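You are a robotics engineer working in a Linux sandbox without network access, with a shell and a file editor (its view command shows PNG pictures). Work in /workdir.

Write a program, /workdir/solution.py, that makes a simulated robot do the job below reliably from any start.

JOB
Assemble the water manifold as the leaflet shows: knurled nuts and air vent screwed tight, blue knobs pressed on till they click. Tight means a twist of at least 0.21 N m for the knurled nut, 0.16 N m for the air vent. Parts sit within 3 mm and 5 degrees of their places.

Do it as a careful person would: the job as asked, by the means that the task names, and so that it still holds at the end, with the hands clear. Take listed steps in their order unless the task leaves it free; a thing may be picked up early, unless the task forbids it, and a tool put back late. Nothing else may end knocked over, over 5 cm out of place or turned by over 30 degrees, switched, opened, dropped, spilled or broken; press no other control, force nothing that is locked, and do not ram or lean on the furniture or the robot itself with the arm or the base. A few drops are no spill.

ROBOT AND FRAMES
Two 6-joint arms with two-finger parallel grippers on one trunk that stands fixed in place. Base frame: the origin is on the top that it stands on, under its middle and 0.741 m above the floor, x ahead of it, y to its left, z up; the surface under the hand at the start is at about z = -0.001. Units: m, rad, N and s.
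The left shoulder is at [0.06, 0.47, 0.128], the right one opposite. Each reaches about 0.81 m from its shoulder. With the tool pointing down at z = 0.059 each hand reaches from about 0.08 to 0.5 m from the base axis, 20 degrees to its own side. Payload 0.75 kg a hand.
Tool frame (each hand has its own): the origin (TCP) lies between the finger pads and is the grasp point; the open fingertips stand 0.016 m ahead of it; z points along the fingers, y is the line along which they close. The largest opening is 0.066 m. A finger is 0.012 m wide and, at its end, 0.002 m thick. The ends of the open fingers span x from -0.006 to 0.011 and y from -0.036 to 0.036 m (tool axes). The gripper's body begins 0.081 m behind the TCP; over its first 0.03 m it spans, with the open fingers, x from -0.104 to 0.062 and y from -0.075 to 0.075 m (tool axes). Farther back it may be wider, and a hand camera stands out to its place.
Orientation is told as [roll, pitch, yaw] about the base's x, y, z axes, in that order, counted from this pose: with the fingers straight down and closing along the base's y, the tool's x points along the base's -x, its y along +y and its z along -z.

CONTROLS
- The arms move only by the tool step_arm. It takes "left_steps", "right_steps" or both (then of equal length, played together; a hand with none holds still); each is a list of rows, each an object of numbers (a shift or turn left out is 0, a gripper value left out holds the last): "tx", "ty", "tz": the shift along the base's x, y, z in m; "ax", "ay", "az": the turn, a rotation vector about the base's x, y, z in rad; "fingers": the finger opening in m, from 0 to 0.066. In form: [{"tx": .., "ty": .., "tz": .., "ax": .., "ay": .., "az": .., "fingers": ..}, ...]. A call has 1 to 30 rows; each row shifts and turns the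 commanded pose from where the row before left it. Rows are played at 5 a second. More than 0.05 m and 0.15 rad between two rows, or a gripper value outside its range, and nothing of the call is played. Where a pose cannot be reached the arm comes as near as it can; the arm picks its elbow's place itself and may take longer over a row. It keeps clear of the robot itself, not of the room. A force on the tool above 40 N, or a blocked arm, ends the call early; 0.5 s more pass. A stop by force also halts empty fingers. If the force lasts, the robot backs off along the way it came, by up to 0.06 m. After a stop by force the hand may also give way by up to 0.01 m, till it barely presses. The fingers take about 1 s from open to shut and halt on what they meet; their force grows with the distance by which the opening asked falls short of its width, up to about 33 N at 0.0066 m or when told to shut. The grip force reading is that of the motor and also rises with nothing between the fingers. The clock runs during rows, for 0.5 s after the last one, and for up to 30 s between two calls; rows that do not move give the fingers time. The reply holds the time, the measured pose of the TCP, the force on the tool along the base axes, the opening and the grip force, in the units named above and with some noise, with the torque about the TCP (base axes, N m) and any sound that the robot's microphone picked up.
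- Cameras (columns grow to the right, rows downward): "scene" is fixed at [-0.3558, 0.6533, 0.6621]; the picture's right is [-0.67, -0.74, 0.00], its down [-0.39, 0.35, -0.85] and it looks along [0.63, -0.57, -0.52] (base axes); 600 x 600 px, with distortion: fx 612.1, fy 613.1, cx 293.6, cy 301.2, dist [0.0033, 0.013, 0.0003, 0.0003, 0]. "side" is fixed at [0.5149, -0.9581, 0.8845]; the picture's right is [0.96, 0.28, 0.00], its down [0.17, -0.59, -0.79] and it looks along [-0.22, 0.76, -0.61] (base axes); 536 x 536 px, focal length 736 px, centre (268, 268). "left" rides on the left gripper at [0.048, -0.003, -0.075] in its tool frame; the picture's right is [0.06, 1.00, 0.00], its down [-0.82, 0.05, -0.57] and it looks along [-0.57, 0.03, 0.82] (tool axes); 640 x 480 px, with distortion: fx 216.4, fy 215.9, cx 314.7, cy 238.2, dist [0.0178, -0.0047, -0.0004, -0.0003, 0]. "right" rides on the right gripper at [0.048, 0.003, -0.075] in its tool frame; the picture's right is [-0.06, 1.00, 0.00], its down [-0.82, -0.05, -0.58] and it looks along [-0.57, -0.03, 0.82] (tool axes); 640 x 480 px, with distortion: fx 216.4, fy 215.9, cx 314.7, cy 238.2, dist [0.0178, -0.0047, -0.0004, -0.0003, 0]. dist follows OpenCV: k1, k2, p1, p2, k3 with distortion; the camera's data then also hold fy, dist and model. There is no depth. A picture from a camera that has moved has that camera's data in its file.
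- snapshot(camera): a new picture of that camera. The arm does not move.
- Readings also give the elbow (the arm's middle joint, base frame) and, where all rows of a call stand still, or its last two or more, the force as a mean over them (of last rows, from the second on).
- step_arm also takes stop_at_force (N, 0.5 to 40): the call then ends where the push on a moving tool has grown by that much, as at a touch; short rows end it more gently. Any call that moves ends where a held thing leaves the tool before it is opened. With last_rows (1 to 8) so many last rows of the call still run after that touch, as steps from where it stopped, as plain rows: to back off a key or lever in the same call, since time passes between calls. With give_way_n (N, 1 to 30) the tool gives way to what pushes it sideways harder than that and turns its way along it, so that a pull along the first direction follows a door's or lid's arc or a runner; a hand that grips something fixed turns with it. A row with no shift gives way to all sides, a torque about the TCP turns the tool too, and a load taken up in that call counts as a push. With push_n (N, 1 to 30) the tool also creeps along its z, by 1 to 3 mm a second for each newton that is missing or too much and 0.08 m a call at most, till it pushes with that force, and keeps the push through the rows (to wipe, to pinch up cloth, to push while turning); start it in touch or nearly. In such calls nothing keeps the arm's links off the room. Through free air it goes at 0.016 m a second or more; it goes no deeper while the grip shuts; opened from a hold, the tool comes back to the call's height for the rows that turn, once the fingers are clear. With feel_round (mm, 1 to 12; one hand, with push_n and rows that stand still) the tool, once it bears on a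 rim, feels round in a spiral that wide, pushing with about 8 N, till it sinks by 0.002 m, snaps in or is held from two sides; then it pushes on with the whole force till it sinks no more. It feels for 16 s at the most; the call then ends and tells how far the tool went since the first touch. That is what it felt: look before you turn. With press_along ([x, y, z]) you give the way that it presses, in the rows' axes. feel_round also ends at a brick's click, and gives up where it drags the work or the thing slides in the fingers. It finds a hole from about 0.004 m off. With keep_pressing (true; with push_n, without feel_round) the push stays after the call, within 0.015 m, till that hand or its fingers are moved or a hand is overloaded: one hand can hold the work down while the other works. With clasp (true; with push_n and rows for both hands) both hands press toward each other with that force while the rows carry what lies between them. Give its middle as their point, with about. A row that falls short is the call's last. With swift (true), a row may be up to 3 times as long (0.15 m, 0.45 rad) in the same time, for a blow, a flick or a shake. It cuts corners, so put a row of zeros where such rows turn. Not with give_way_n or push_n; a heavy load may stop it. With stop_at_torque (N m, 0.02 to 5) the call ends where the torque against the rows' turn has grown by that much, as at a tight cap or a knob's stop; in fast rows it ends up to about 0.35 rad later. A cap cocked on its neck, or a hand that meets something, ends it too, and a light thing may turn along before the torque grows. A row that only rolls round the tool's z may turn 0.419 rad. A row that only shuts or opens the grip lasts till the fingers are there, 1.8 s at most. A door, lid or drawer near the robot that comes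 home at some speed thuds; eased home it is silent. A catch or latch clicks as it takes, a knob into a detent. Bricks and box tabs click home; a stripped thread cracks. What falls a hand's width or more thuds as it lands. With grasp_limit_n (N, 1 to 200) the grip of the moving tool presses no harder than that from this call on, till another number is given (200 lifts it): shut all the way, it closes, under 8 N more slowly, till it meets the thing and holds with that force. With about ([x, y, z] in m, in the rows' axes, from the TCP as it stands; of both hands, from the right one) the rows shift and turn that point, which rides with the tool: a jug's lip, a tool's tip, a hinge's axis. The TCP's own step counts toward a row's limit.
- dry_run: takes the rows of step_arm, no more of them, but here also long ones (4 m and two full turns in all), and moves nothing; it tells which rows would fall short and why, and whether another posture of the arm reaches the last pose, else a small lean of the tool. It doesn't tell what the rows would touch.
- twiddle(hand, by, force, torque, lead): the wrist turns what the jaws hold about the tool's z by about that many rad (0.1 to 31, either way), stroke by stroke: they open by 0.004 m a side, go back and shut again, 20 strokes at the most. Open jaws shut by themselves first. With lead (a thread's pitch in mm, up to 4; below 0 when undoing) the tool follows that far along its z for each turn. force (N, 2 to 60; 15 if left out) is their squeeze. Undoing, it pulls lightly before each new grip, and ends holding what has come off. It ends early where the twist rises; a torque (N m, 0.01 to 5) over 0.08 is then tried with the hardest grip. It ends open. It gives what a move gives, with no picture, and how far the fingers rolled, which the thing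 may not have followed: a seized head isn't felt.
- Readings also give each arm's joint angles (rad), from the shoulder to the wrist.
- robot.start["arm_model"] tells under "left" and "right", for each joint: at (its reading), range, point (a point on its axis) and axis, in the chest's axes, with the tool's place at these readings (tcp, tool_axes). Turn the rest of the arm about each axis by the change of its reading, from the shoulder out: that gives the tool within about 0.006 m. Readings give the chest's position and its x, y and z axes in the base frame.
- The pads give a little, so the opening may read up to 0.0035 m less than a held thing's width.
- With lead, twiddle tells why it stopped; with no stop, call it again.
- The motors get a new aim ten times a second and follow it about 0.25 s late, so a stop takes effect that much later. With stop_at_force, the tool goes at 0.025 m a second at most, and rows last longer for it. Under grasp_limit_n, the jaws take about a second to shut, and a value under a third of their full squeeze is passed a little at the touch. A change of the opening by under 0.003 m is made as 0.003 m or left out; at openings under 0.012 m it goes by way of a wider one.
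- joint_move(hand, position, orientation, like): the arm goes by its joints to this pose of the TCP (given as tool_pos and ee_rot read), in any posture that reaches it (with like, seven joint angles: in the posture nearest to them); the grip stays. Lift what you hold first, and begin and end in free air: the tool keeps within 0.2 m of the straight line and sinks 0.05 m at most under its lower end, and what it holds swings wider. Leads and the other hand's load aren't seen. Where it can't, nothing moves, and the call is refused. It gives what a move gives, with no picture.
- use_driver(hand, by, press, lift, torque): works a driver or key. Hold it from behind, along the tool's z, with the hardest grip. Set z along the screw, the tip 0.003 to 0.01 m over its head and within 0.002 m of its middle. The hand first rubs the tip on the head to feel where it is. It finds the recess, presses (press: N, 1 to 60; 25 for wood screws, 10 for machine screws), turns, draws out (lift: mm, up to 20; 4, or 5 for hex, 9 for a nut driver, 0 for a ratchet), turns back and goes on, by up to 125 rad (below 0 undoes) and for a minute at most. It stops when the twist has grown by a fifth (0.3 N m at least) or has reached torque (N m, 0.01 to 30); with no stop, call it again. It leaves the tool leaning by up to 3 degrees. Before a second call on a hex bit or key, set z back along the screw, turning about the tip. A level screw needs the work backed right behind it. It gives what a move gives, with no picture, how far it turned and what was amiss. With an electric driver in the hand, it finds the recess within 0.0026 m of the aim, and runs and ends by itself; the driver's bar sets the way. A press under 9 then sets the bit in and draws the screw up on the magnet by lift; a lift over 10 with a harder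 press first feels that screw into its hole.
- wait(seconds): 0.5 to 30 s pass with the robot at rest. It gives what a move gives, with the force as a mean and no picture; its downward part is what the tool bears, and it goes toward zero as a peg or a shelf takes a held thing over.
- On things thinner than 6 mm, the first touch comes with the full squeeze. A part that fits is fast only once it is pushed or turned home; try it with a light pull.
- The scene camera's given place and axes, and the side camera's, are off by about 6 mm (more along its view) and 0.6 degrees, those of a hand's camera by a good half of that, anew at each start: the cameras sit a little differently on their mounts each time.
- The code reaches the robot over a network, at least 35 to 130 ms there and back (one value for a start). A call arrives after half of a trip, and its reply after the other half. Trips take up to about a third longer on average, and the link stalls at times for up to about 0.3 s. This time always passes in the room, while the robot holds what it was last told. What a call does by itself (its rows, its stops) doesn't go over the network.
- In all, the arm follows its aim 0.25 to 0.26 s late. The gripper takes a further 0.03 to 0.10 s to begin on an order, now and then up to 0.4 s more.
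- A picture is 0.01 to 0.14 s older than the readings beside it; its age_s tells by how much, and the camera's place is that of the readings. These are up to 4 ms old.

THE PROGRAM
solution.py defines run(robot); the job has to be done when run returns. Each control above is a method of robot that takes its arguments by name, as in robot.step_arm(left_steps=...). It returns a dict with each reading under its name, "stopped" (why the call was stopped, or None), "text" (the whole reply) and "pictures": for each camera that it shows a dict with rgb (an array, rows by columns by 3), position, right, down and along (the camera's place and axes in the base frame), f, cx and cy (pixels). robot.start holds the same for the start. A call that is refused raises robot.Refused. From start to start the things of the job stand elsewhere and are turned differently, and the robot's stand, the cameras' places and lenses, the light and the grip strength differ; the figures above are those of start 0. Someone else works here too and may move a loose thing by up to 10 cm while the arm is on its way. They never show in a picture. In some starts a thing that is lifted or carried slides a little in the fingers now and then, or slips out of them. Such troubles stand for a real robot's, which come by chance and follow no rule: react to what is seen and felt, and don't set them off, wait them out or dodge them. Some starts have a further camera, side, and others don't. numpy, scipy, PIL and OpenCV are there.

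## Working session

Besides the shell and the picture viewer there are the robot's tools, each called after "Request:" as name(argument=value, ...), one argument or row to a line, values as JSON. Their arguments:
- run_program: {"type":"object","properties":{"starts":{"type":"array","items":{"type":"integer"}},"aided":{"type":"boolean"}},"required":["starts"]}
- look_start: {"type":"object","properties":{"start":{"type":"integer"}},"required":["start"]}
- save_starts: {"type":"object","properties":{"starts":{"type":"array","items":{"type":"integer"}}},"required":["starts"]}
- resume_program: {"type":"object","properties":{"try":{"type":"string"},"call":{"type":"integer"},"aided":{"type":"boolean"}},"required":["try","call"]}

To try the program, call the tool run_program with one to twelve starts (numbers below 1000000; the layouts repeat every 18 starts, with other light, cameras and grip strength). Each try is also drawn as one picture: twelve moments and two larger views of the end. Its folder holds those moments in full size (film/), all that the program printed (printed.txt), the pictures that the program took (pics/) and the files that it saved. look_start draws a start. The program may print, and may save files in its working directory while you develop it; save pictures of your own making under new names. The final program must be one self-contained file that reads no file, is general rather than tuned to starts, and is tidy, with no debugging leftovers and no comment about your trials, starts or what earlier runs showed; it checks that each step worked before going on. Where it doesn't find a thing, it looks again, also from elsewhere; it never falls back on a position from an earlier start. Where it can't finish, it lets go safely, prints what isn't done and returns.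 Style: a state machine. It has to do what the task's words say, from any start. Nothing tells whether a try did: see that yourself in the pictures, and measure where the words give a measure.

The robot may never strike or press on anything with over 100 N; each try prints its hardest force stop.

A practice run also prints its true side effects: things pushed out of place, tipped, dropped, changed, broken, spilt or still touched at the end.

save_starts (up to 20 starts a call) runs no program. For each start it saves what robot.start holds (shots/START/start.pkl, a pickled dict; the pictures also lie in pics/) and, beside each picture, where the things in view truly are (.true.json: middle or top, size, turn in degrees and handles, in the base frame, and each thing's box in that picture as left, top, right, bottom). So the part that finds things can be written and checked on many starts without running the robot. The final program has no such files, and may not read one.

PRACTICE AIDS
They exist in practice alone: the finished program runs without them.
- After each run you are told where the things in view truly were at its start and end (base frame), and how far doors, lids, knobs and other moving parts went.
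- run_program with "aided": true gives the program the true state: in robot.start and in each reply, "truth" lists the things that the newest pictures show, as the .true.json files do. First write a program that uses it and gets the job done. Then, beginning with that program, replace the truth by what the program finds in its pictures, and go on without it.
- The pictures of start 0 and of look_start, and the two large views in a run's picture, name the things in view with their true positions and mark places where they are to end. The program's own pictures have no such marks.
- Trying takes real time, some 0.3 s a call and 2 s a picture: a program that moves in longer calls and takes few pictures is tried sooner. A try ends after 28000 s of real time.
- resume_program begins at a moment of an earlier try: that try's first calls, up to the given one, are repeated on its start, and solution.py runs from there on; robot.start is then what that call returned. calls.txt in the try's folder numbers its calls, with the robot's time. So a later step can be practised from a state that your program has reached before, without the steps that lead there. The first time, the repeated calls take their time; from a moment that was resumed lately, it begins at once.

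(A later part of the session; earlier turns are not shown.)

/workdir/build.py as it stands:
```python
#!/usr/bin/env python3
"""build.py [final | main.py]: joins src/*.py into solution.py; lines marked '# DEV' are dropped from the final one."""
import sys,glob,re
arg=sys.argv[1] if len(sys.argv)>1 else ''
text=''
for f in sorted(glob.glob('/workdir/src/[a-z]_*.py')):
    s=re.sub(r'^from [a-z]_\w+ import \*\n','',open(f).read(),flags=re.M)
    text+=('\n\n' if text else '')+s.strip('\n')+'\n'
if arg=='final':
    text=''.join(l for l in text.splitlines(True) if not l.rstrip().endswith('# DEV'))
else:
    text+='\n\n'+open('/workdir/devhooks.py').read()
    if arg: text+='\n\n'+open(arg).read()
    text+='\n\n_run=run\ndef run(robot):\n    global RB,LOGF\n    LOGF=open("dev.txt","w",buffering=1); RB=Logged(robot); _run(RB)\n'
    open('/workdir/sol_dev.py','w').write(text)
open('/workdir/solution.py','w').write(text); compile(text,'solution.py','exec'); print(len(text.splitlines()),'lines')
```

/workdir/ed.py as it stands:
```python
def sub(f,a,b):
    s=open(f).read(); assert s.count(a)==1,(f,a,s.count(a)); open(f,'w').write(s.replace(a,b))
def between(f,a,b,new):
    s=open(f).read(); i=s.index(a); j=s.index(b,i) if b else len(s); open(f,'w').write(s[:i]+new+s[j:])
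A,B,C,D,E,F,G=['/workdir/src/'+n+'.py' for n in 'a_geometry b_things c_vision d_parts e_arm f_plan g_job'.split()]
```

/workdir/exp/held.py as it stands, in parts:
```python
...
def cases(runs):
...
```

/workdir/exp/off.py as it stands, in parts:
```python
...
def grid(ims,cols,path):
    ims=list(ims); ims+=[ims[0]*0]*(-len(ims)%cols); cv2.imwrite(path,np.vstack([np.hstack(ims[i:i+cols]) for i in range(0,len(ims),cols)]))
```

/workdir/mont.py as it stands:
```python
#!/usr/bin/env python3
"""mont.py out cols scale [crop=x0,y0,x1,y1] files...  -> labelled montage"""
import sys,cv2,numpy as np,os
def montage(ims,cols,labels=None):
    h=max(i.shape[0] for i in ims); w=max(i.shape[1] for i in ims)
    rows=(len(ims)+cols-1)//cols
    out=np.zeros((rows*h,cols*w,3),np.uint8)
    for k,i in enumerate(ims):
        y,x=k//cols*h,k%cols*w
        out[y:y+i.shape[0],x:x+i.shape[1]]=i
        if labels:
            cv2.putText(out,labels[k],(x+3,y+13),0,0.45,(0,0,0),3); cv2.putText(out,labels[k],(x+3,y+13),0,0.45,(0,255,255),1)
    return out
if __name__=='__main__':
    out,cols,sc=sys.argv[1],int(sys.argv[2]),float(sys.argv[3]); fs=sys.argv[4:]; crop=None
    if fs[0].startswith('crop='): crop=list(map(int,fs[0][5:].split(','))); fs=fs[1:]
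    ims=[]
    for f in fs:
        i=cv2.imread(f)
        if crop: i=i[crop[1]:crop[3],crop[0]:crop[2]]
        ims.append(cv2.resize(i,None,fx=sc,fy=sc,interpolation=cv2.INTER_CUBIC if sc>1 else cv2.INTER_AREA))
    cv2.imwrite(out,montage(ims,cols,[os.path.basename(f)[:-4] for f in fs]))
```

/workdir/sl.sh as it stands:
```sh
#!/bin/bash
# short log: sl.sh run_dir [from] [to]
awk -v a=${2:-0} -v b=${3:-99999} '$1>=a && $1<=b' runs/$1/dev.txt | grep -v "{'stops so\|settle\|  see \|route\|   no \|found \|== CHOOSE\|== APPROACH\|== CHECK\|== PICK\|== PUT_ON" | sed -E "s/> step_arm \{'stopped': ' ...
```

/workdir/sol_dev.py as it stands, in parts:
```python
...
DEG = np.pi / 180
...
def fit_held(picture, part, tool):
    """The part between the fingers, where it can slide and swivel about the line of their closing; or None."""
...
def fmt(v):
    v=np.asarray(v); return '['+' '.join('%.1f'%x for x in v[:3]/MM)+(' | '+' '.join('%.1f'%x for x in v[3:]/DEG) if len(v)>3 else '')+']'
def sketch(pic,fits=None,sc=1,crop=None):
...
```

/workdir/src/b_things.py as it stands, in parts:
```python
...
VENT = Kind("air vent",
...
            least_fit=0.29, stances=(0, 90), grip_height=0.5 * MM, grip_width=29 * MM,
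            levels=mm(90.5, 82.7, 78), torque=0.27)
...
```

```bash
cd /workdir; cp -r src src_bak_028; python3 odd.py 028 | cut -c1-170 | head -70; OMP_NUM_THREADS=1 python3 exp/y1.py 028 | cut -c1-200 | tail -24; tail -12 /tmp/b4.txt | cut -c1-200
```

```text
# 028_start57
52 sert CHECK valve insert 0.76 like 0.47 up 5.8 2 err[-0.7 0.2 -1.0] t2/2
124 sert l insert [-148.6 161.3 23.0] t1 -> ASIDE [77.5 -125.0 23.0] c12.4 p-37 lean 36/37 open 29
177 nut l ed nut [153.6 258.1 6.9] t30 -> ASIDE [52.5 172.5 8.0] c14.4 p37 lean 6/37 open 48
321 nut tighten 0.04 0.05 0.07 0.07 0.11 0.13 0.11 0.14 0.15 0.18 0.19 0.27 0.27 0.32 0.34 0.33 0.38 0.38 w 30.4 after 19.1
526 knob r e knob [19.6 3.2 9.6] t0 -> ASIDE [72.5 120.0 9.5] c9.1 p-22 lean 22/22 open 53
# 028_start58
118 sert l insert [111.4 114.8 23.0] t0 -> ASIDE [22.5 22.5 23.0] c8.0 p0 lean 0/0 open 29
171 nut l ed nut [156.6 64.0 5.8] t25 -> ASIDE [90.0 -75.0 8.0] c14.4 p29 lean 4/29 open 48
222 nut stroke 5.39 w 30.4 [2.7 -1.5 2.4] [ 1.9 -4.8 -0.3] 0.05
379 nut unsettled 0.7 -1.5 -0.2 | 0.1 -0.1 -0.3
487 vent tighten 0.13 0.14 0.15 0.15 0.17 0.24 0.25 0.26 0.24 0.33 0.3 0.31 0.31 0.32 0.35 0.37 w 28.5 after 18.7
590 knob proud [3.4 1.1 2.5] F[ 1.3 5. 14.4]
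592 knob proud [2.6 1.5 0.0] F[0.3 4.8 2.4]
597 knob press 27 [3.2 0.7 5.2] 
599 knob press 30 [4.7 1.9 -0.0] 
# 028_start60
49 sert CHECK valve insert 0.71 like 0.35 up 7.3 2 err[0.8 0.2 -1.4] t2/2
78 sert proud [4.5 -0.2 -3.1] F[-0.8 3.6 -0.6]
83 sert press 30 [3.1 -0.2 -1.9] 
84 sert STOP the force on the tool passed its limit at 42 N (the rea
85 sert press 30 [2.7 -0.0 -2.3] 
92 sert l insert [-62.8 185.0 23.0] t0 -> ASIDE [-207.5 -17.5 15.0] c8.3 p0 lean 0/0 open 29
143 sert l insert [141.1 92.6 23.0] t0 -> ASIDE [32.5 -20.0 23.0] c8.9 p-22 lean 22/22 open 29
192 nut l ed nut [160.1 238.7 4.7] t20 -> ASIDE [-207.5 82.5 0.0] c20.5 p-45 lean 24/45 open 48
271 nut tighten 0.2 0.19 0.19 0.22 0.25 0.25 0.2 0.15 0.12 0.1 0.17 0.24 0.29 0.31 0.31 0.38 0.36 0.39 0.41 w 30.4 after 18.9
387 nut l ed nut [46.3 113.4 8.1] t0 -> ASIDE [45.0 -25.0 8.0] c9.6 p-22 lean 22/22 open 48
538 vent tighten 0.15 0.16 0.19 0.23 0.24 0.23 0.2 0.25 0.24 0.19 0.31 0.29 0.24 0.27 0.26 0.31 0.34 0.3 0.31 0.3 0.4 0.33 w 28.7 after 18.6
# 028_start64
48 sert CHECK valve insert 0.70 like 0.42 up 9.5 1 err[-0.8 0.2 -0.4] t1/1
430 vent tighten 0.11 0.14 0.21 0.19 0.26 0.14 0.27 0.29 0.27 0.31 0.3 0.29 0.27 0.3 0.26 0.3 0.33 0.32 0.37 0.3 0.31 0.33 0.31 0.3 0.34 0.38 w 28.5 after 18.7
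441 knob l e knob [-158.3 -120.4 7.0] t21 -> ASIDE [-210.0 62.5 1.5] c12.3 p-14 lean 7/14 open 53
449 knob unsettled -0.2 2.1 0.4 | 0.6 -0.0 0.2
467 knob r e knob [-71.2 -196.9 9.6] t0 -> ASIDE [-210.0 -140.0 1.5] c13.3 p-22 lean 22/22 open 53
573 knob l e knob [-210.0 -160.0 1.5] t0 -> ASIDE [-210.0 62.5 1.5] c9.2 p-7 lean 7/7 open 53
# 028_start65
34 sert l insert [-163.6 81.9 15.1] t2 -> ASIDE [22.5 -62.5 23.0] c10.1 p22 lean 20/22 open 29
80 sert CHECK valve insert 0.74 like 0.45 up 8.3 0 err[0.0 1.7 -0.5] t0/0
105 sert held 0.55 [5.3 -0.1 15.3] change [2.3 -0.1 3.0] -3.4 err[-2.2 0.6 5.4] t4/1
120 sert press 30 [0.5 0.2 -2.2] 
122 sert press 30 [0.4 0.6 -2.0] 
186 nut l ed nut [155.9 247.3 6.1] t25 -> ASIDE [30.0 85.0 8.0] c14.5 p29 lean 4/29 open 48
209 nut r ed nut [154.8 -68.1 6.3] t32 -> ASIDE [-210.0 -120.0 0.0] c15.4 p29 lean 8/29 open 40
246 nut unsettled 0.3 -0.2 4.0 | -0.4 -0.1 -0.0
411 nut unsettled 0.3 -1.8 1.6 | -0.3 -0.2 -0.0
414 nut STOP the held thing left the tool; the commanded pose is now
415 nut TROUBLE the left arm did not get through (stopped in row 7 (left hand): the held thing left the tool; the comm
445 nut STOP the held thing left the tool; the commanded pose is now
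446 nut TROUBLE the left arm did not get through (stopped in row 6 (left hand): the held thing left the tool; the comm
477 nut unsettled -0.7 3.3 -1.6 | 0.4 0.0 -0.1
531 vent r r vent [193.9 -211.9 7.0] t90 -> ASIDE [52.5 -90.0 15.0] c16.3 p-90 lean 14/0 open 47
541 vent held 0.42 [8.2 0.6 -2.6] change [4.5 0.6 -14.7] -42.0 err[-4.2 1.3 13.3] t48/90
541 vent route 26 crowd 313
543 vent route 2 crowd 208
545 vent held 0.47 [4.4 -0.9 12.3] change [-3.8 -1.4 14.9] 38.9 err[-2.0 -0.7 0.3] t128/130
554 vent r r vent [192.8 -213.0 6.5] t90 -> ASIDE [52.5 -90.0 15.0] c15.3 p-90 lean 14/0 open 47
564 vent held 0.42 [5.8 0.5 -0.1] change [2.7 0.5 -12.3] -41.8 err[-4.3 0.1 12.5] t48/90
564 vent route 27 crowd 312
566 vent held 0.41 [3.5 0.2 11.6] change [-2.4 -0.3 11.7] 40.7 err[-0.9 -0.9 3.4] t130/132
575 vent r r vent [192.2 -211.7 7.2] t90 -> ASIDE [52.5 -90.0 15.0] c14.7 p-90 lean 6/0 open 47
586 vent held 0.45 [6.7 0.7 -0.7] change [3.1 0.7 -11.2] -42.1 err[-4.4 0.3 11.6] t48/91
586 vent route 26 crowd 313
588 vent held 0.44 [3.0 -0.1 11.8] change [-3.7 -0.8 12.5] 38.5 err[-1.2 -0.3 -0.5] t127/130
597 vent r r vent [193.3 -212.5 7.0] t90 -> ASIDE [52.5 -90.0 15.0] c15.3 p-90 lean 14/0 open 47
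607 vent held 0.43 [-2.4 1.8 10.5] change [-6.4 1.8 -1.1] -41.4 err[7.5 1.5 0.2] t49/90
607 vent route 26 crowd 209
609 vent route 2 crowd 208
611 vent held 0.46 [-1.6 1.1 18.8] change [0.8 -0.7 8.3] 21.0 err[2.2 -0.4 -9.9] t110/130
622 vent gone valve insert [199.7 -131.6 0.8] -0.7666229131311334
622 vent r r vent [195.2 -197.9 6.9] t89 -> ASIDE [52.5 -90.0 15.0] c15.8 p-90 lean 14/0 open 47
028_57 n -3>6 (38 41) n -14>4 (38 38) n 4>5 (42 45) n 5>6 (42 47) e 0>0 (33 36)
028_58 n -1>5 (38 40) n 1>5 (38 39) n 4>5 (40 38) n 2>5 (41 41) e -22>-6 (35 37)
028_60 n -5>5 (39 41) n 4>5 (39 41) n 2>5 (41 38) n 0>3 (39 40) e -20>-4 (40 33)
028_64 n 3>6 (43 40) n 0>5 (40 40) n 17>19 (43 39) n 2>5 (42 44) e -21>0 (34 38)
028_65 n 5>5 (41 40) n 6>6 (42 46) n 5>7 (45 47) n 0>5 (38 38) e -15>-5 (33 34)
028_67 n -11>6 (42 42) n 4>5 (44 42) n -12>4 (39 40) n 0>5 (40 46) e -17>-9 (35 36)
028_69 n 4>5 (42 40) n 2>6 (39 42) n 1>5 (44 40) n 1>4 (38 39) e -8>-6 (33 34)
028_74 n 4>6 (49 48) n 3>5 (40 46) n 4>5 (40 39) n 5>6 (43 44) e -15>-6 (36 35)
028_77 n 3>5 (40 40) n -10>6 (39 39) n 0>6 (44 46) n -1>5 (40 38) e -20>-9 (33 33)
028_84 n -5>5 (37 40) n -11>5 (40 40) n -13>6 (39 45) n 5>5 (43 43) e -10>-7 (35 33)
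nut -13:0.04(1) -12:0.05(1) -11:0.06(2) -10:0.07(3) -9:0.04(6) -8:0.09(5) -7:0.12(2) -6:0.10(5) -5:0.11(6) -4:0.14(6) -3:0.13(4) -2:0.17(6) -1:0.18(6) 0:0.19(9) 1:0.24(13) 2:0.27(19) 3:0.32(23) 4:0.34
ent -21:0.13(1) -20:0.11(1) -19:0.15(3) -18:0.15(4) -17:0.21(3) -16:0.19(3) -15:0.22(4) -14:0.24(5) -13:0.25(5) -12:0.25(7) -11:0.27(7) -10:0.29(6) -9:0.29(8) -8:0.29(6) -7:0.31(7) -6:0.34(6) -5:0.32(
025_51:124 BAD valve insert [145.3 -443.1 0.9] 104 q 0.37 e 0.37 shows 1.00 | sert [-202.8 122.5 1.0] 104
025_51:154 BAD valve insert [150.5 -419.0 0.9] 104 q 0.17 e 0.38 shows 1.00 | sert [-202.8 122.5 1.0] 104
025_51:154 MISS valve insert [-202.8 122.5 1.0] 104
air vent 65 [[0.39, 0.63, 1.54, 3.89], [0.28, 0.32, 0.43, 0.61], [0.39, 0.43, 0.59, 0.8]]
valve knob 283 [[0.39, 0.55, 1.25, 3.65], [0.42, 0.65, 0.89, 0.98], [0.63, 0.69, 0.81, 0.95]]
knurled nut 213 [[0.1, 0.25, 1.05, 4.59], [0.22, 0.43, 0.79, 0.96], [0.57, 0.79, 0.89, 0.96]]
valve insert 162 [[0.06, 0.39, 1.28, 4.5], [0.28, 0.33, 0.44, 0.71], [0.47, 0.55, 0.69, 0.84]]
secs each 9.1 72
```

```bash
cd /workdir; python3 odd.py 028 | cut -c1-170 | sed -n 71,130p; ./sl.sh 028_start65 400 480 | cut -c1-170 | grep -v "see \|route" | head -60
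```

```text
631 vent held 0.45 [7.4 0.7 -1.6] change [4.0 0.7 -14.1] -41.8 err[-4.5 1.5 12.4] t49/90
631 vent route 27 crowd 313
633 vent held 0.47 [5.4 0.4 9.3] change [-2.0 -0.3 10.9] 39.6 err[-0.9 -1.4 3.3] t128/130
642 vent r r vent [195.0 -198.3 6.5] t90 -> ASIDE [52.5 -90.0 15.0] c15.8 p-90 lean 14/0 open 47
652 vent held 0.53 [6.6 0.4 -1.6] change [3.5 0.4 -11.9] -42.1 err[-5.2 0.4 11.9] t48/90
652 vent route 27 crowd 313
654 vent held 0.37 [4.8 0.3 8.9] change [-1.8 -0.1 10.6] 40.0 err[-1.3 -1.0 3.1] t129/130
663 vent r r vent [196.9 -199.3 6.6] t90 -> ASIDE [52.5 -90.0 15.0] c15.8 p-90 lean 14/0 open 47
674 vent held 0.39 [8.3 0.5 -3.4] change [4.7 0.5 -14.2] -42.6 err[-5.0 0.3 13.0] t48/90
674 vent route 28 crowd 313
676 vent held 0.46 [6.4 0.2 7.7] change [-1.9 -0.4 11.1] 40.8 err[-1.4 -1.1 4.1] t130/131
685 vent r r vent [202.0 -200.8 6.5] t90 -> ASIDE [52.5 -90.0 15.0] c16.8 p-90 lean 14/0 open 39
694 vent held 0.43 [-3.6 1.8 9.6] change [-7.2 1.8 -2.2] -42.0 err[7.4 1.5 1.1] t48/90
694 vent route 25 crowd 212
696 vent route 2 crowd 208
708 vent gone air vent [203.5 -201.9 6.5] -0.5727177262306213
708 vent again: unseen 0.18 (no truth)
710 vent r r vent [176.9 -186.1 7.0] t90 -> ASIDE [52.5 -90.0 15.0] c14.3 p-90 lean 0/0 open 47
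719 vent held 0.42 [6.7 0.5 -0.5] change [3.6 0.5 -12.5] -41.7 err[-4.7 0.2 13.0] t49/91
719 vent route 25 crowd 312
721 vent held 0.53 [4.3 -0.1 11.6] change [-2.4 -0.6 12.1] 40.9 err[-1.3 -1.1 2.0] t131/132
730 vent r r vent [175.9 -185.7 7.2] t89 -> ASIDE [52.5 -90.0 15.0] c13.3 p-90 lean 0/0 open 47
772 vent unsettled 0.7 1.5 2.1 | 0.3 -0.5 0.2
774 vent proud [-0.3 0.8 5.5] F[-4.5 -7.3 17.9]
895 knob proud [-0.6 0.6 4.9] F[ 1.3 1.6 16.5]
# 028_start67
28 sert again q 0.51 e 0.55 shows 1.00 err[1.6 3.3 -0.1] t104/104
51 sert CHECK valve insert 0.69 like 0.37 up 3.5 3 err[1.0 1.2 1.0] t3/2
138 sert press 30 [0.6 1.0 -2.6] 
140 sert press 30 [0.6 1.3 -2.0] 
210 nut tighten 0.03 0.09 0.08 0.1 0.11 0.12 0.15 0.19 0.23 0.25 0.27 0.28 0.32 0.36 0.34 0.36 0.42 0.42 w 30.4 after 19.0
330 nut tighten 0.04 0.06 0.09 0.09 0.09 0.11 0.17 0.15 0.17 0.15 0.24 0.33 0.28 0.32 0.33 0.39 0.4 w 30.4 after 19.1
396 vent again q 0.54 e 0.36 shows 1.00 err[-2.6 0.0 1.0] t90/90
412 vent proud [0.4 0.7 5.3] F[-3.9 -4.5 15.3]
537 knob r e knob [-144.5 -195.2 9.5] t0 -> ASIDE [-210.0 112.5 1.5] c10.0 p15 lean 15/15 open 53
551 knob held 0.70 [3.9 0.2 11.6] change [0.4 0.2 -0.2] 1.0 err[1.5 3.1 1.6] t2/0
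# 028_start69
47 sert held 0.53 [5.9 -0.2 12.4] change [0.1 -0.0 -0.4] -0.3 err[3.1 0.6 1.3] t2/0
61 sert CHECK valve insert 0.73 like 0.45 up 7.1 3 err[1.4 -0.5 1.3] t3/3
101 sert l insert [-39.7 255.6 23.0] t0 -> ASIDE [37.5 42.5 23.0] c6.6 p0 lean 0/0 open 29
152 sert l insert [61.3 172.3 23.0] t0 -> ASIDE [37.5 42.5 23.0] c6.9 p0 lean 0/0 open 29
210 nut l ed nut [161.8 209.3 4.3] t20 -> ASIDE [90.0 25.0 8.0] c13.7 p29 lean 9/29 open 48
406 nut l ed nut [106.0 245.4 8.0] t0 -> ASIDE [67.5 107.5 8.0] c6.0 p0 lean 0/0 open 48
530 knob r e knob [155.9 -221.8 8.3] t23 -> ASIDE [90.0 15.0 9.5] c7.7 p-22 lean 0/22 open 53
626 knob route 43 crowd 254
# 028_start74
26 sert r insert [-209.4 -42.7 0.8] t104 -> ASIDE [7.5 7.5 8.9] c32.4 p-97 lean 22/6 open 24
59 sert held 0.51 [8.7 0.1 9.7] change [1.3 0.1 -1.5] 4.1 err[-3.9 -0.7 -0.8] t5/6
72 sert CHECK valve insert 0.72 like 0.39 up 5.8 2 err[-0.8 0.6 1.6] t2/1
81 sert press 30 [1.6 0.7 -2.5] 
83 sert press 30 [1.5 0.0 -2.4] 
160 nut l ed nut [152.7 123.9 6.9] t31 -> ASIDE [65.0 162.5 8.0] c14.7 p37 lean 5/37 open 48
306 nut unsettled -0.2 -0.5 4.1 | -0.3 0.1 0.1
461 knob l e knob [156.4 36.0 7.3] t21 -> ASIDE [90.0 130.0 9.5] c12.9 p29 lean 8/29 open 53
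504 knob l e knob [19.3 91.4 9.5] t0 -> ASIDE [67.5 -80.0 9.5] c9.2 p-22 lean 22/22 open 53
589 knob proud [0.8 1.1 6.7] F[ 3.8 13.7 3.4]
# 028_start77
128 nut l ed nut [164.5 6.8 4.1] t17 -> ASIDE [27.5 162.5 8.0] c12.7 p37 lean 19/37 open 48
198 nut gone knurled nut [27.5 162.5 8.0] -2.6556086540222172
198 nut again: unseen 0.00 (no truth)
403 again q 0.98 e 0.91 shows 1.00 err[0.2 0.4 -0.2] t0/0
413 width 31.0 31.7 [3.5 -0.7 12.4]
414 > the held thing left the tool
415 TROUBLE the left arm did not get through (stopped in row 7 (left hand): the held thing left the tool; the commanded pose is no
415 == RECOVER t878 real 1362 cpu 47
417 == SURVEY t880 real 1363 cpu 47
432 move l ed nut [27.7 82.3 7.9] t0 -> seat 40 cost 2.8 pitch 0 lean 0/0 open 48
436 again q 0.97 e 0.92 shows 1.00 err[0.6 -0.1 -0.2] t0/0
436 move l ed nut [27.0 83.5 7.8] t0 -> seat 40 cost 3.1 pitch 0 lean 0/0 open 48
438 again q 1.00 e 0.88 shows 1.00 err[0.3 -0.0 -0.1] t0/0
444 width 31.0 31.6 [3.2 0.1 12.5]
445 > the held thing left the tool
446 TROUBLE the left arm did not get through (stopped in row 6 (left hand): the held thing left the tool; the commanded pose is no
446 == RECOVER t949 real 1421 cpu 53
448 == SURVEY t951 real 1423 cpu 53
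465 move l ed nut [27.6 81.8 8.0] t0 -> seat 40 cost 2.8 pitch 0 lean 0/0 open 48
469 again q 0.96 e 0.91 shows 1.00 err[0.1 0.3 -0.1] t0/0
479 width 30.8 32.0 [2.5 0.9 12.1]
```

```bash
cd /workdir; ls runs/028_start65/dbg | awk -F_ '$1>400 && $1<680' | tr '\n' ' '; ./sl.sh 028_start65 525 552 | cut -c1-170 | head -50
```

```text
0403_hover.jpg 0436_hover.jpg 0438_hover.jpg 0469_hover.jpg 0482_held.jpg 0525_check.jpg 0531_hover.jpg 0541_held.jpg 0543_held.jpg 0545_held.jpg 0554_hover.jpg 0564_held.jpg 0566_held.jpg 0575_hover.jpg 0586_held.jpg 0588_held.jpg 0597_hover.jpg 0607_held.jpg 0609_held.jpg 0611_held.jpg 0620_hover.jpg 0622_hover.jpg 0631_held.jpg 0633_held.jpg 0642_hover.jpg 0652_held.jpg 0654_held.jpg 0663_hover.jpg 0674_held.jpg 0676_held.jpg 525 CHECK knurled nut 0.82 like 0.66 up -0.1 0 err[-0.4 1.1 0.2] t0/0
525 move r r vent [193.9 -211.9 7.0] t90 -> ASIDE [52.5 -90.0 15.0] cost 16.3 pitch -90 lean 14/0 open 47
531 again q 0.49 e 0.52 shows 1.00 err[-1.6 -2.6 -0.5] t90/90
538 width 28.8 32.8 [3.7 0.6 12.1]
539 == SET_ASIDE t1152 real 1773 cpu 62
541 heldfit 0.50
541 held 0.42 [8.2 0.6 -2.6] change [4.5 0.6 -14.7] -42.0 err[-4.2 1.3 13.3] t48/90
541 instead r r vent [192.8 -213.0 6.5] t90 -> ASIDE [192.8 -213.0 6.5] cost 15.3 pitch -90 lean 14/14 open 47
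543 heldfit 0.39
543 instead r r vent [192.8 -213.0 6.5] t90 -> ASIDE [192.8 -213.0 6.5] cost 15.3 pitch -90 lean 14/14 open 47
545 heldfit 0.41
545 held 0.47 [4.4 -0.9 12.3] change [-3.8 -1.4 14.9] 38.9 err[-2.0 -0.7 0.3] t128/130
551 move r r vent [192.8 -213.0 6.5] t90 -> ASIDE [52.5 -90.0 15.0] cost 15.3 pitch -90 lean 14/0 open 47
```

```bash
cd /workdir; d=runs/028_start65; ls $d/pics | sed -n 1,3p; python3 mont.py v/a.png 4 0.9 $d/dbg/0541_held.jpg $d/dbg/0543_held.jpg $d/dbg/0545_held.jpg $d/dbg/0607_held.jpg $d/dbg/0652_held.jpg $(ls $d/dbg/07[3-7]*_held.jpg | head -3); cat exp/h5.py | head -50; sed -n 1,178p src/b_things.py | grep -n "VENT" | head
```

```text
000_left.json
000_left.png
000_right.json
import sys,glob,time,pickle,os; sys.path.insert(0,'/workdir/exp')
from held import *
C='exp/held.pkl'
if not os.path.exists(C):
    L=[]
    for name,p,part,tool,t in cases([d[5:] for d in sorted(glob.glob('runs/02[1236]_*')) if 'start39' not in d]):
        if length(t[1]-part.middle)>.015: continue
        L.append((name,dict(rgb=np.uint8(p.rgb[60:330,170:470]*255+.5),f=p.focal[0],fy=p.focal[1],cx=p.centre[0]+.4-170,cy=p.centre[1]+.4-60,dist=p.dist,right=EX,down=EY,along=EZ,position=EZ),p.camera,KINDS.index(part.kind),part.middle,part.axis,tool,p.opening,t[1],t[2]))
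    pickle.dump(L,open(C,'wb'))
L=pickle.load(open(C,'rb')); rng=np.random.default_rng(0); R={}; LAST=[]; ims=[]
sol_dev.log=lambda *a:LAST.append(a[0])
for name,data,cam,k,mid,axis,tool,opening,tm,tt in L:
    kind=KINDS[k]
    if len(sys.argv)>1 and sys.argv[1] not in kind.name: continue
    p=Picture(data); p.camera=cam; part=Part(kind,mid,axis)
    if abs(part.tilt/DEG-tt)>6: continue
    pitch=angle_about(tool[:3,1],axis,-tool[:3,2])/DEG
    for rep in range(3):
        st=(rep>0)*np.r_[mm(rng.normal(0,1.5),0,rng.normal(0,2)),0,rng.normal(0,3)*DEG,0]
        P=tool@nudged(inverse(tool)@part.pose,st); p.fits=[]
        got=fit_held(p,Part(kind,P[:3,3],P[:3,2]),tool); s=float(LAST[-1].split()[-1])
        e=(length(got.middle-tm)/MM,abs(got.tilt/DEG-tt)) if got else (20,20)
        R.setdefault((kind.name,int(np.sign(pitch)*(abs(pitch)>40))),[]).append((s,*e))
        if e[0]>4.5 or e[1]>5:
            print(name,kind.name,'pitch %d'%pitch,rep,s,np.round(e,1)); ims.append(sketch(p,[min(p.fits,key=lambda f:length((cam@f.pose)[:3,3]-got.middle) if got else -f.score)],3,(95,70,195,190)))
for k,v in sorted(R.items()): print(k,len(v),np.percentile(v,[0,5,50,95,100],axis=0).T.round(2).tolist())
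if ims: grid(ims[:12],4,'v/a.png')
11:VENT_PORT = np.array([BAR_X, -136 * MM, PORT_Z])
34:    for port in VALVE_PORTS + [VENT_PORT]:
169:VENT = Kind("air vent",
178:KINDS = [INSERT, NUT, VENT, KNOB]
```

View /workdir/v/a.png

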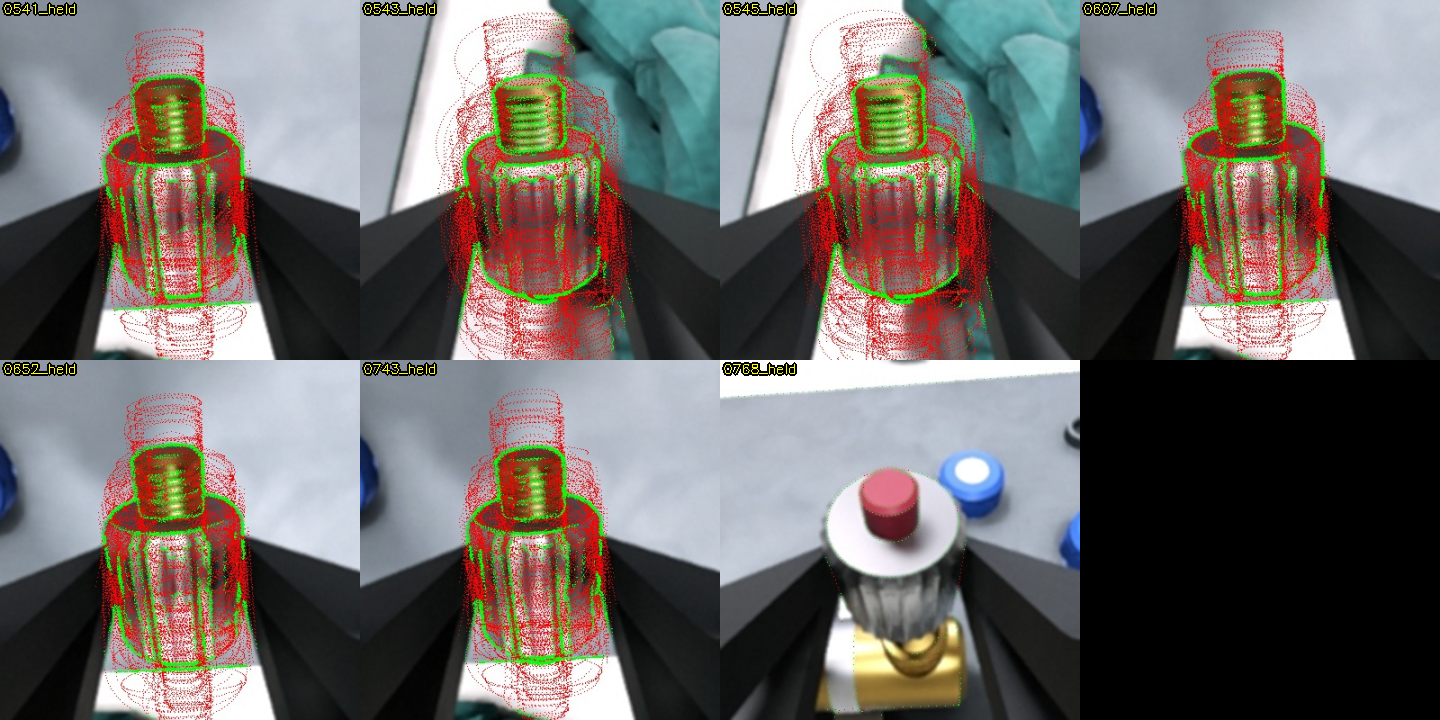

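```bash
cd /workdir; sed -n 108,178p src/b_things.py; cat exp/held.py; cat > exp/h6.py <<'E'
import sys,glob; sys.path.insert(0,'/workdir/exp')
from held import *
ims=[]
for name,p,part,tool,t in cases(['028_start65']):
    if part.kind is not VENT or abs(part.tilt/DEG-t[2])>8: continue
    p.fits=[]; got=fit_held(p,part,tool)
    near=max(p.fits[:6],key=lambda f:f.score-.008*f.surprise); far=max(p.fits,key=lambda f:f.score)
    print(name,'%.2f %.2f'%(near.score,far.score),near.count,far.count,fmt((p.camera@near.pose)[:3,3]-t[1]))
    if len(ims)<9: ims+=[sketch(p,f,4,(265,120,375,250)) for f in ([],[near],[far])]
grid(ims[:6],3,'v/a.png')
E
OMP_NUM_THREADS=1 python3 exp/h6.py | grep -v heldfit | head -20
```

```text
        for (r0, z0, r1, z1, colour), bend in zip(self.faces, bends):
            if colour == "white":
                self.shape.circle(z0 * EZ, EZ, r0)
            if abs(bend) > 35 * DEG:
                self.shape.circle(z1 * EZ, EZ, r1)
            if z1 > z0:
                self.shape.cylinder(z0 * EZ, z1 * EZ, min(r0, r1), rims=(0, 0), wall=float(r0 == r1))
            if z1 - z0 > 5 * MM:
                self.bands.setdefault(colour, []).append((z0 + z1) / 2)

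    @cached_property
    def skin(self):
        """Points of the surface with their normals, areas in square mm, and colours."""
        rings = []
        for r0, z0, r1, z1, colour in self.faces:
            width = np.hypot(r1 - r0, z1 - z0)
            count = round(width / MM + 0.5)
            rings += [(r0 + t * (r1 - r0), z0 + t * (z1 - z0), (z1 - z0) / width, (r0 - r1) / width, width / count,
                       COLOURS.index(colour)) for t in (np.arange(count) + 0.5) / count]
        radius, z, out, up, width, colour = np.repeat(rings, 48, axis=0).T
        t = np.arange(len(z)) * 2 * np.pi / 48
        return (np.c_[radius * np.cos(t), radius * np.sin(t), z], np.c_[out * np.cos(t), out * np.sin(t), up],
                radius * width * 2 * np.pi / 48 / MM ** 2, colour.astype(int))

    @cached_property
    def looks(self):
        """For views 5 degrees apart: even samples of what shows, their colours, and its area in square mm."""
        points, normals, areas, colours = self.skin
        picks, totals = [], []
        for eye in turn(np.outer(np.arange(0, 181, 5) * DEG, EY)) @ EZ:
            showing = np.cumsum(areas * np.maximum(normals @ eye, 0) * ~hidden(points, eye, self.shape.solids, -1e-4))
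            picks.append(np.searchsorted(showing, (np.arange(200) + 0.5) / 200 * showing[-1]))
            totals.append(showing[-1])
        return points[np.array(picks)], colours[np.array(picks)], np.array(totals)

    def rest(self, middles, axes):
        """The middles, raised or lowered till the part touches the board or the table."""
        points = middles[:, None] + self.skin[0][::11] @ frames_along(axes, -EZ).transpose(0, 2, 1)
        return middles + np.outer((ground(points) - points[..., 2]).max(1), EZ)


def beyond_board(points):
    """How far outside the board's edge the points lie, negative on the board."""
    return np.maximum(abs(points[..., 0]) - BOARD_HALF[0], abs(points[..., 1]) - BOARD_HALF[1])


def ground(points):
    return np.where(beyond_board(points) > 0, TABLE_Z, 0)


BOARD, BAR = board_shape(), bar_shape()
INSERT = Kind("valve insert",
              [(5.3, 0, "brass"), (6.8, 1.5, "brass"), (6.8, 14, "brass"), (10.9, 14, "steel"), (10.9, 16, "steel"),
               (6.2, 16, "steel"), (6.2, 31, "steel"), (5.3, 32, "steel"), (3.9, 32, "steel"), (3.9, 44.5, "brass"),
               (2.9, 46, "brass"), (0, 46, "brass")],
              least_fit=0.33, stances=(0, 104), grip_height=1.5 * MM, grip_width=11.5 * MM,
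              levels=mm(87, 80.7, 73.3), torque=0)
NUT = Kind("knurled nut",
           [(11.3, 0, "dark"), (15.7, 0, "brass"), (15.7, 16, "brass"), (7.2, 16, "brass"), (0, 16, "dark")],
           least_fit=0.45, stances=(0, 90, 180), grip_height=1.5 * MM, grip_width=30.7 * MM,
           levels=mm(104, 68.3, 64), torque=0.32)
VENT = Kind("air vent",
            [(6.6, 0, "brass"), (6.6, 13, "brass"), (13.1, 13, "steel"), (15, 16, "steel"), (15, 41, "steel"),
             (13.1, 44, "steel"), (5.4, 44, "steel"), (5.4, 51.8, "red"), (4.5, 53, "red"), (0, 53, "red")],
            least_fit=0.29, stances=(0, 90), grip_height=0.5 * MM, grip_width=29 * MM,
            levels=mm(90.5, 82.7, 78), torque=0.27)
KNOB = Kind("valve knob",
            [(18.3, 0, "blue"), (18.3, 15.6, "blue"), (15.3, 19, "blue"), (9, 19, "blue"), (0, 19, "white")],
            least_fit=0.45, stances=(0, 90, 180), grip_height=0, grip_width=35.8 * MM,
            levels=mm(105.5, 100, 93.8), torque=0)
KINDS = [INSERT, NUT, VENT, KNOB]
import sys,re; sys.path.insert(0,'/workdir/exp')
from off import *
sol_dev.QUIET=True
def cases(runs):
    for d in runs:
        d='/workdir/runs/'+d
        lines={}; kind=None
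        for l in open(d+'/dev.txt'):
            m=re.match(r'\d+\s+move \w (.{6})',l)
            if m: kind=[k for k in KINDS if k.name[-6:]==m.group(1)][0]; pitch=float(re.search(r'pitch (-?\d+)',l).group(1))
            m=re.match(r'(\d+)\s+held ([\d.]+) \[(.*?)\] change \[(.*?)\]',l)
            if m and kind: lines[int(m.group(1))]=(kind,pitch,(np.array(m.group(3).split(),float)-np.array(m.group(4).split(),float))*MM,l); kind=None
        notes={n:data for n,name,tag,data in ana.readlog(d) if name=='note' and tag=='cam'}
        st,shots=ana.shots(d); BS=[s for s in [st]+shots if any(t['name']=='water manifold board' for t in s['truth'])][0]; shots={s['n']:s for s in shots}
        for start,p in views(d):
            if p.n in lines:
                kind,pitch,mid,l=lines[p.n]; side,cam,mount=notes[p.n][:3]; tool=cam@inverse(mount)
                axis=inverse(tool_on(kind,pitch*DEG))[:3,2]
                T=[t for t in truths(BS,p.truth) if t[0] is kind]; part=Part(kind,mid,axis).moved(tool)
                if not T: continue
                t=min(T,key=lambda t:length(t[1]-part.middle))
                p.opening=shots[p.n]['state'][side+'_width']; p.mount=mount
                yield d[-11:]+' %d'%p.n,p,part,tool,t
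if __name__=='__main__':
    ims=[]
    for name,p,part,tool,t in cases(['018_start18','018_start29','018_start20']):
        if part.kind is not INSERT: continue
        got,score=fit_held(p,part,tool)
        im=sketch(p,[],4,(270,140,360,240)); cv2.putText(im,name,(3,15),0,0.5,(0,0,255)); ims.append(im)
        ims.append(sketch(p,None,4,(270,140,360,240)))
    grid(ims[:16],4,'/workdir/v/a.png')
028_start65 541 0.42 0.56 126.96979448524039 221.52411060789768 [-1.6 0.7 -0.1]
028_start65 564 0.42 0.57 126.61542484603586 220.07207526542913 [-1.8 -0.3 0.5]
028_start65 586 0.46 0.56 139.0287691245656 214.58881288556248 [-2.4 -0.2 1.5]
028_start65 607 0.43 0.53 132.91626341733067 168.45582580875774 [-1.6 -0.2 0.0]
028_start65 631 0.46 0.56 140.15401367178356 219.62106467969113 [-2.5 1.0 1.3]
028_start65 652 0.47 0.57 142.78135081878236 221.47780100363175 [-3.2 0.2 1.7]
028_start65 674 0.42 0.56 130.10143307972368 226.29560569367072 [-2.7 -0.1 0.7]
028_start65 694 0.46 0.56 149.6695185875745 226.52035233500987 [7.2 -0.1 1.4]
028_start65 719 0.42 0.57 126.22861110812167 219.60753819639137 [-2.5 -0.1 1.5]
028_start65 743 0.47 0.53 140.8378900035037 196.9608349473946 [-2.6 0.3 0.2]
028_start65 768 0.81 0.81 213.9757401989113 213.9757401989113 [-1.3 0.5 0.5]
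```

View /workdir/v/a.png

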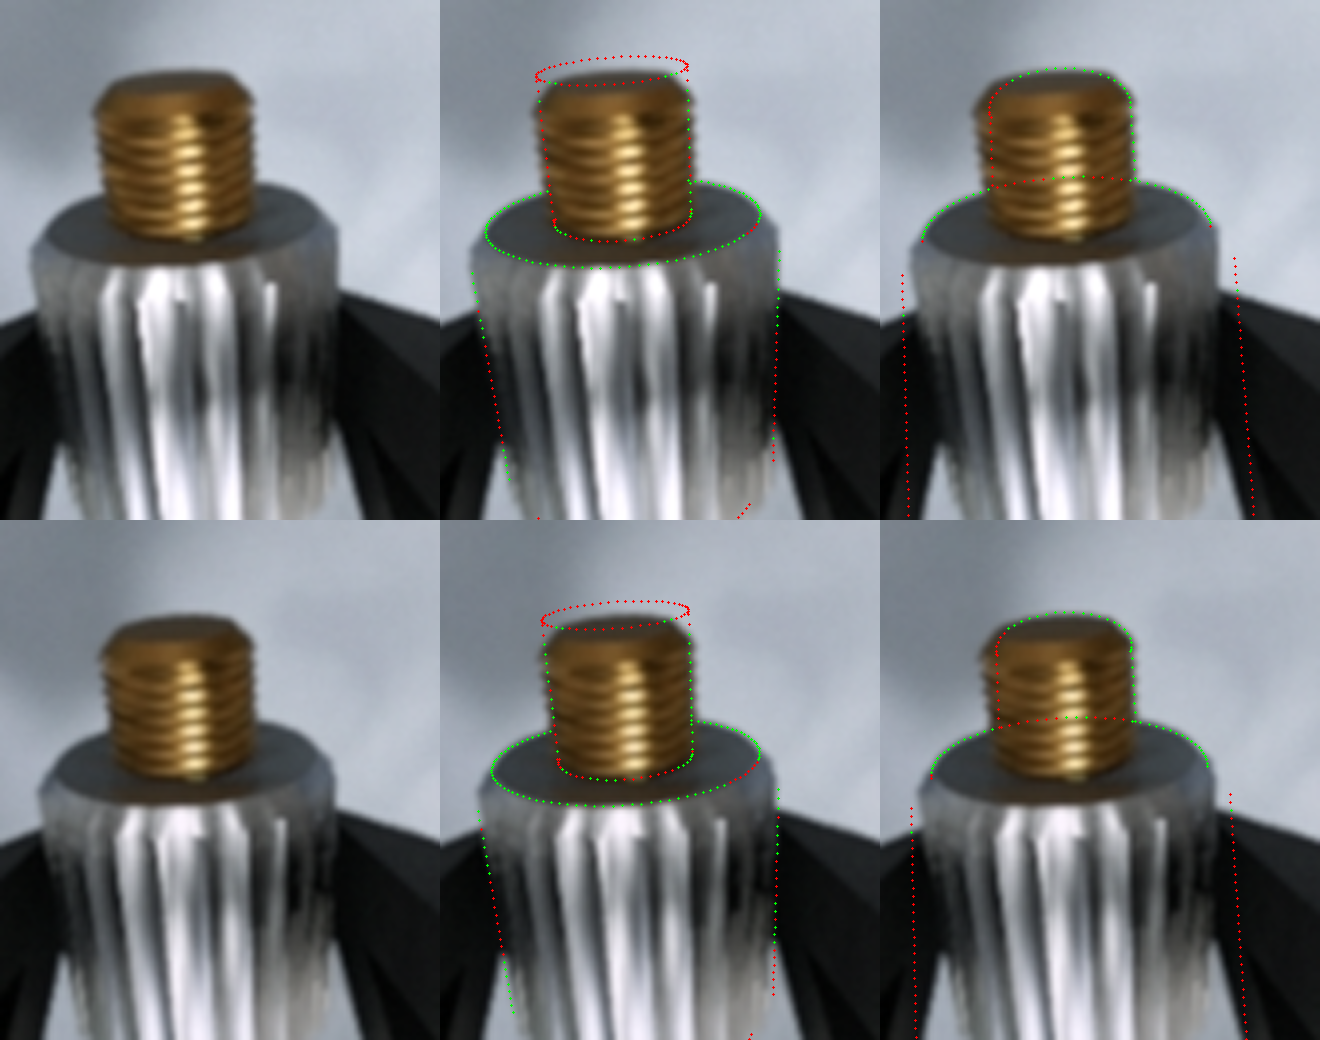

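```bash
cd /workdir; python3 - <<'E'
from ed import *
sub(B,'''            [(6.6, 0, "brass"), (6.6, 13, "brass"), (13.1, 13, "steel"), (15, 16, "steel"), (15, 41, "steel"),
             (13.1, 44, "steel"), (5.4, 44, "steel"), (5.4, 51.8, "red"), (4.5, 53, "red"), (0, 53, "red")],
''','''            [(5, 0, "brass"), (6.7, 1.8, "brass"), (6.7, 13, "brass"), (13.1, 13, "steel"), (15, 16, "steel"),
             (15, 41, "steel"), (13.1, 44, "steel"), (5.4, 44, "steel"), (5.4, 51.8, "red"), (4.5, 53, "red"),
             (0, 53, "red")],
''')
E
sed -n 92,108p src/b_things.py; python3 build.py; OMP_NUM_THREADS=1 python3 exp/h6.py | grep -v heldfit | head -20
```

```text
    least_fit: float    # the share of its edges that a picture of it shows at the least
    stances: tuple      # the tilts at which it can rest on a flat top, in degrees
    grip_height: float  # where it is pinched, above its middle
    grip_width: float
    levels: np.ndarray  # its middle's height when clear of its seat, loosely on, and home
    torque: float       # the wrist's reading at which it is well tight; none for a push fit

    def __post_init__(self):
        corners = mm((0, 0), *[corner[:2] for corner in self.profile])
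        self.radius, self.height = corners.max(0)
        self.tall = self.height > 2 * self.radius
        self.clear_z, self.loose_z, self.home_z = self.levels
        corners[:, 1] -= self.height / 2
        self.faces = [(*a, *b, corner[2]) for a, b, corner in zip(corners, corners[1:], self.profile)]
        self.shape, self.bands = Shape(), {}
        bends = np.diff(np.arctan2(*np.diff(corners, axis=0).T), append=-np.pi / 2)
        for (r0, z0, r1, z1, colour), bend in zip(self.faces, bends):
1962 lines
028_start65 541 0.45 0.50 145.19131293443496 160.84583344531734 [-1.6 0.8 -0.1]
028_start65 564 0.44 0.47 143.08612198487566 165.40654157482317 [-1.8 -0.4 0.4]
028_start65 586 0.46 0.51 151.59419887955306 204.76955264872228 [-2.4 -0.2 1.4]
028_start65 607 0.46 0.52 150.03079442644983 169.0057317119087 [-1.5 -0.2 -0.1]
028_start65 631 0.47 0.52 155.3729266421322 169.2149596565014 [-2.4 1.0 1.2]
028_start65 652 0.48 0.52 156.952124689181 169.79716682553192 [-3.1 0.1 1.6]
028_start65 674 0.43 0.52 143.94329490471705 168.96689851734914 [-2.5 -0.2 0.2]
028_start65 694 0.45 0.52 146.03138086425037 169.38674833500116 [-1.4 -0.3 -0.5]
028_start65 719 0.43 0.51 138.7124397077714 204.50302757174398 [-2.4 -0.2 1.4]
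028_start65 743 0.49 0.49 155.11413583336883 154.67361081187994 [-2.5 0.3 0.2]
028_start65 768 0.81 0.81 213.9757401989113 213.9757401989113 [-1.3 0.5 0.5]
```

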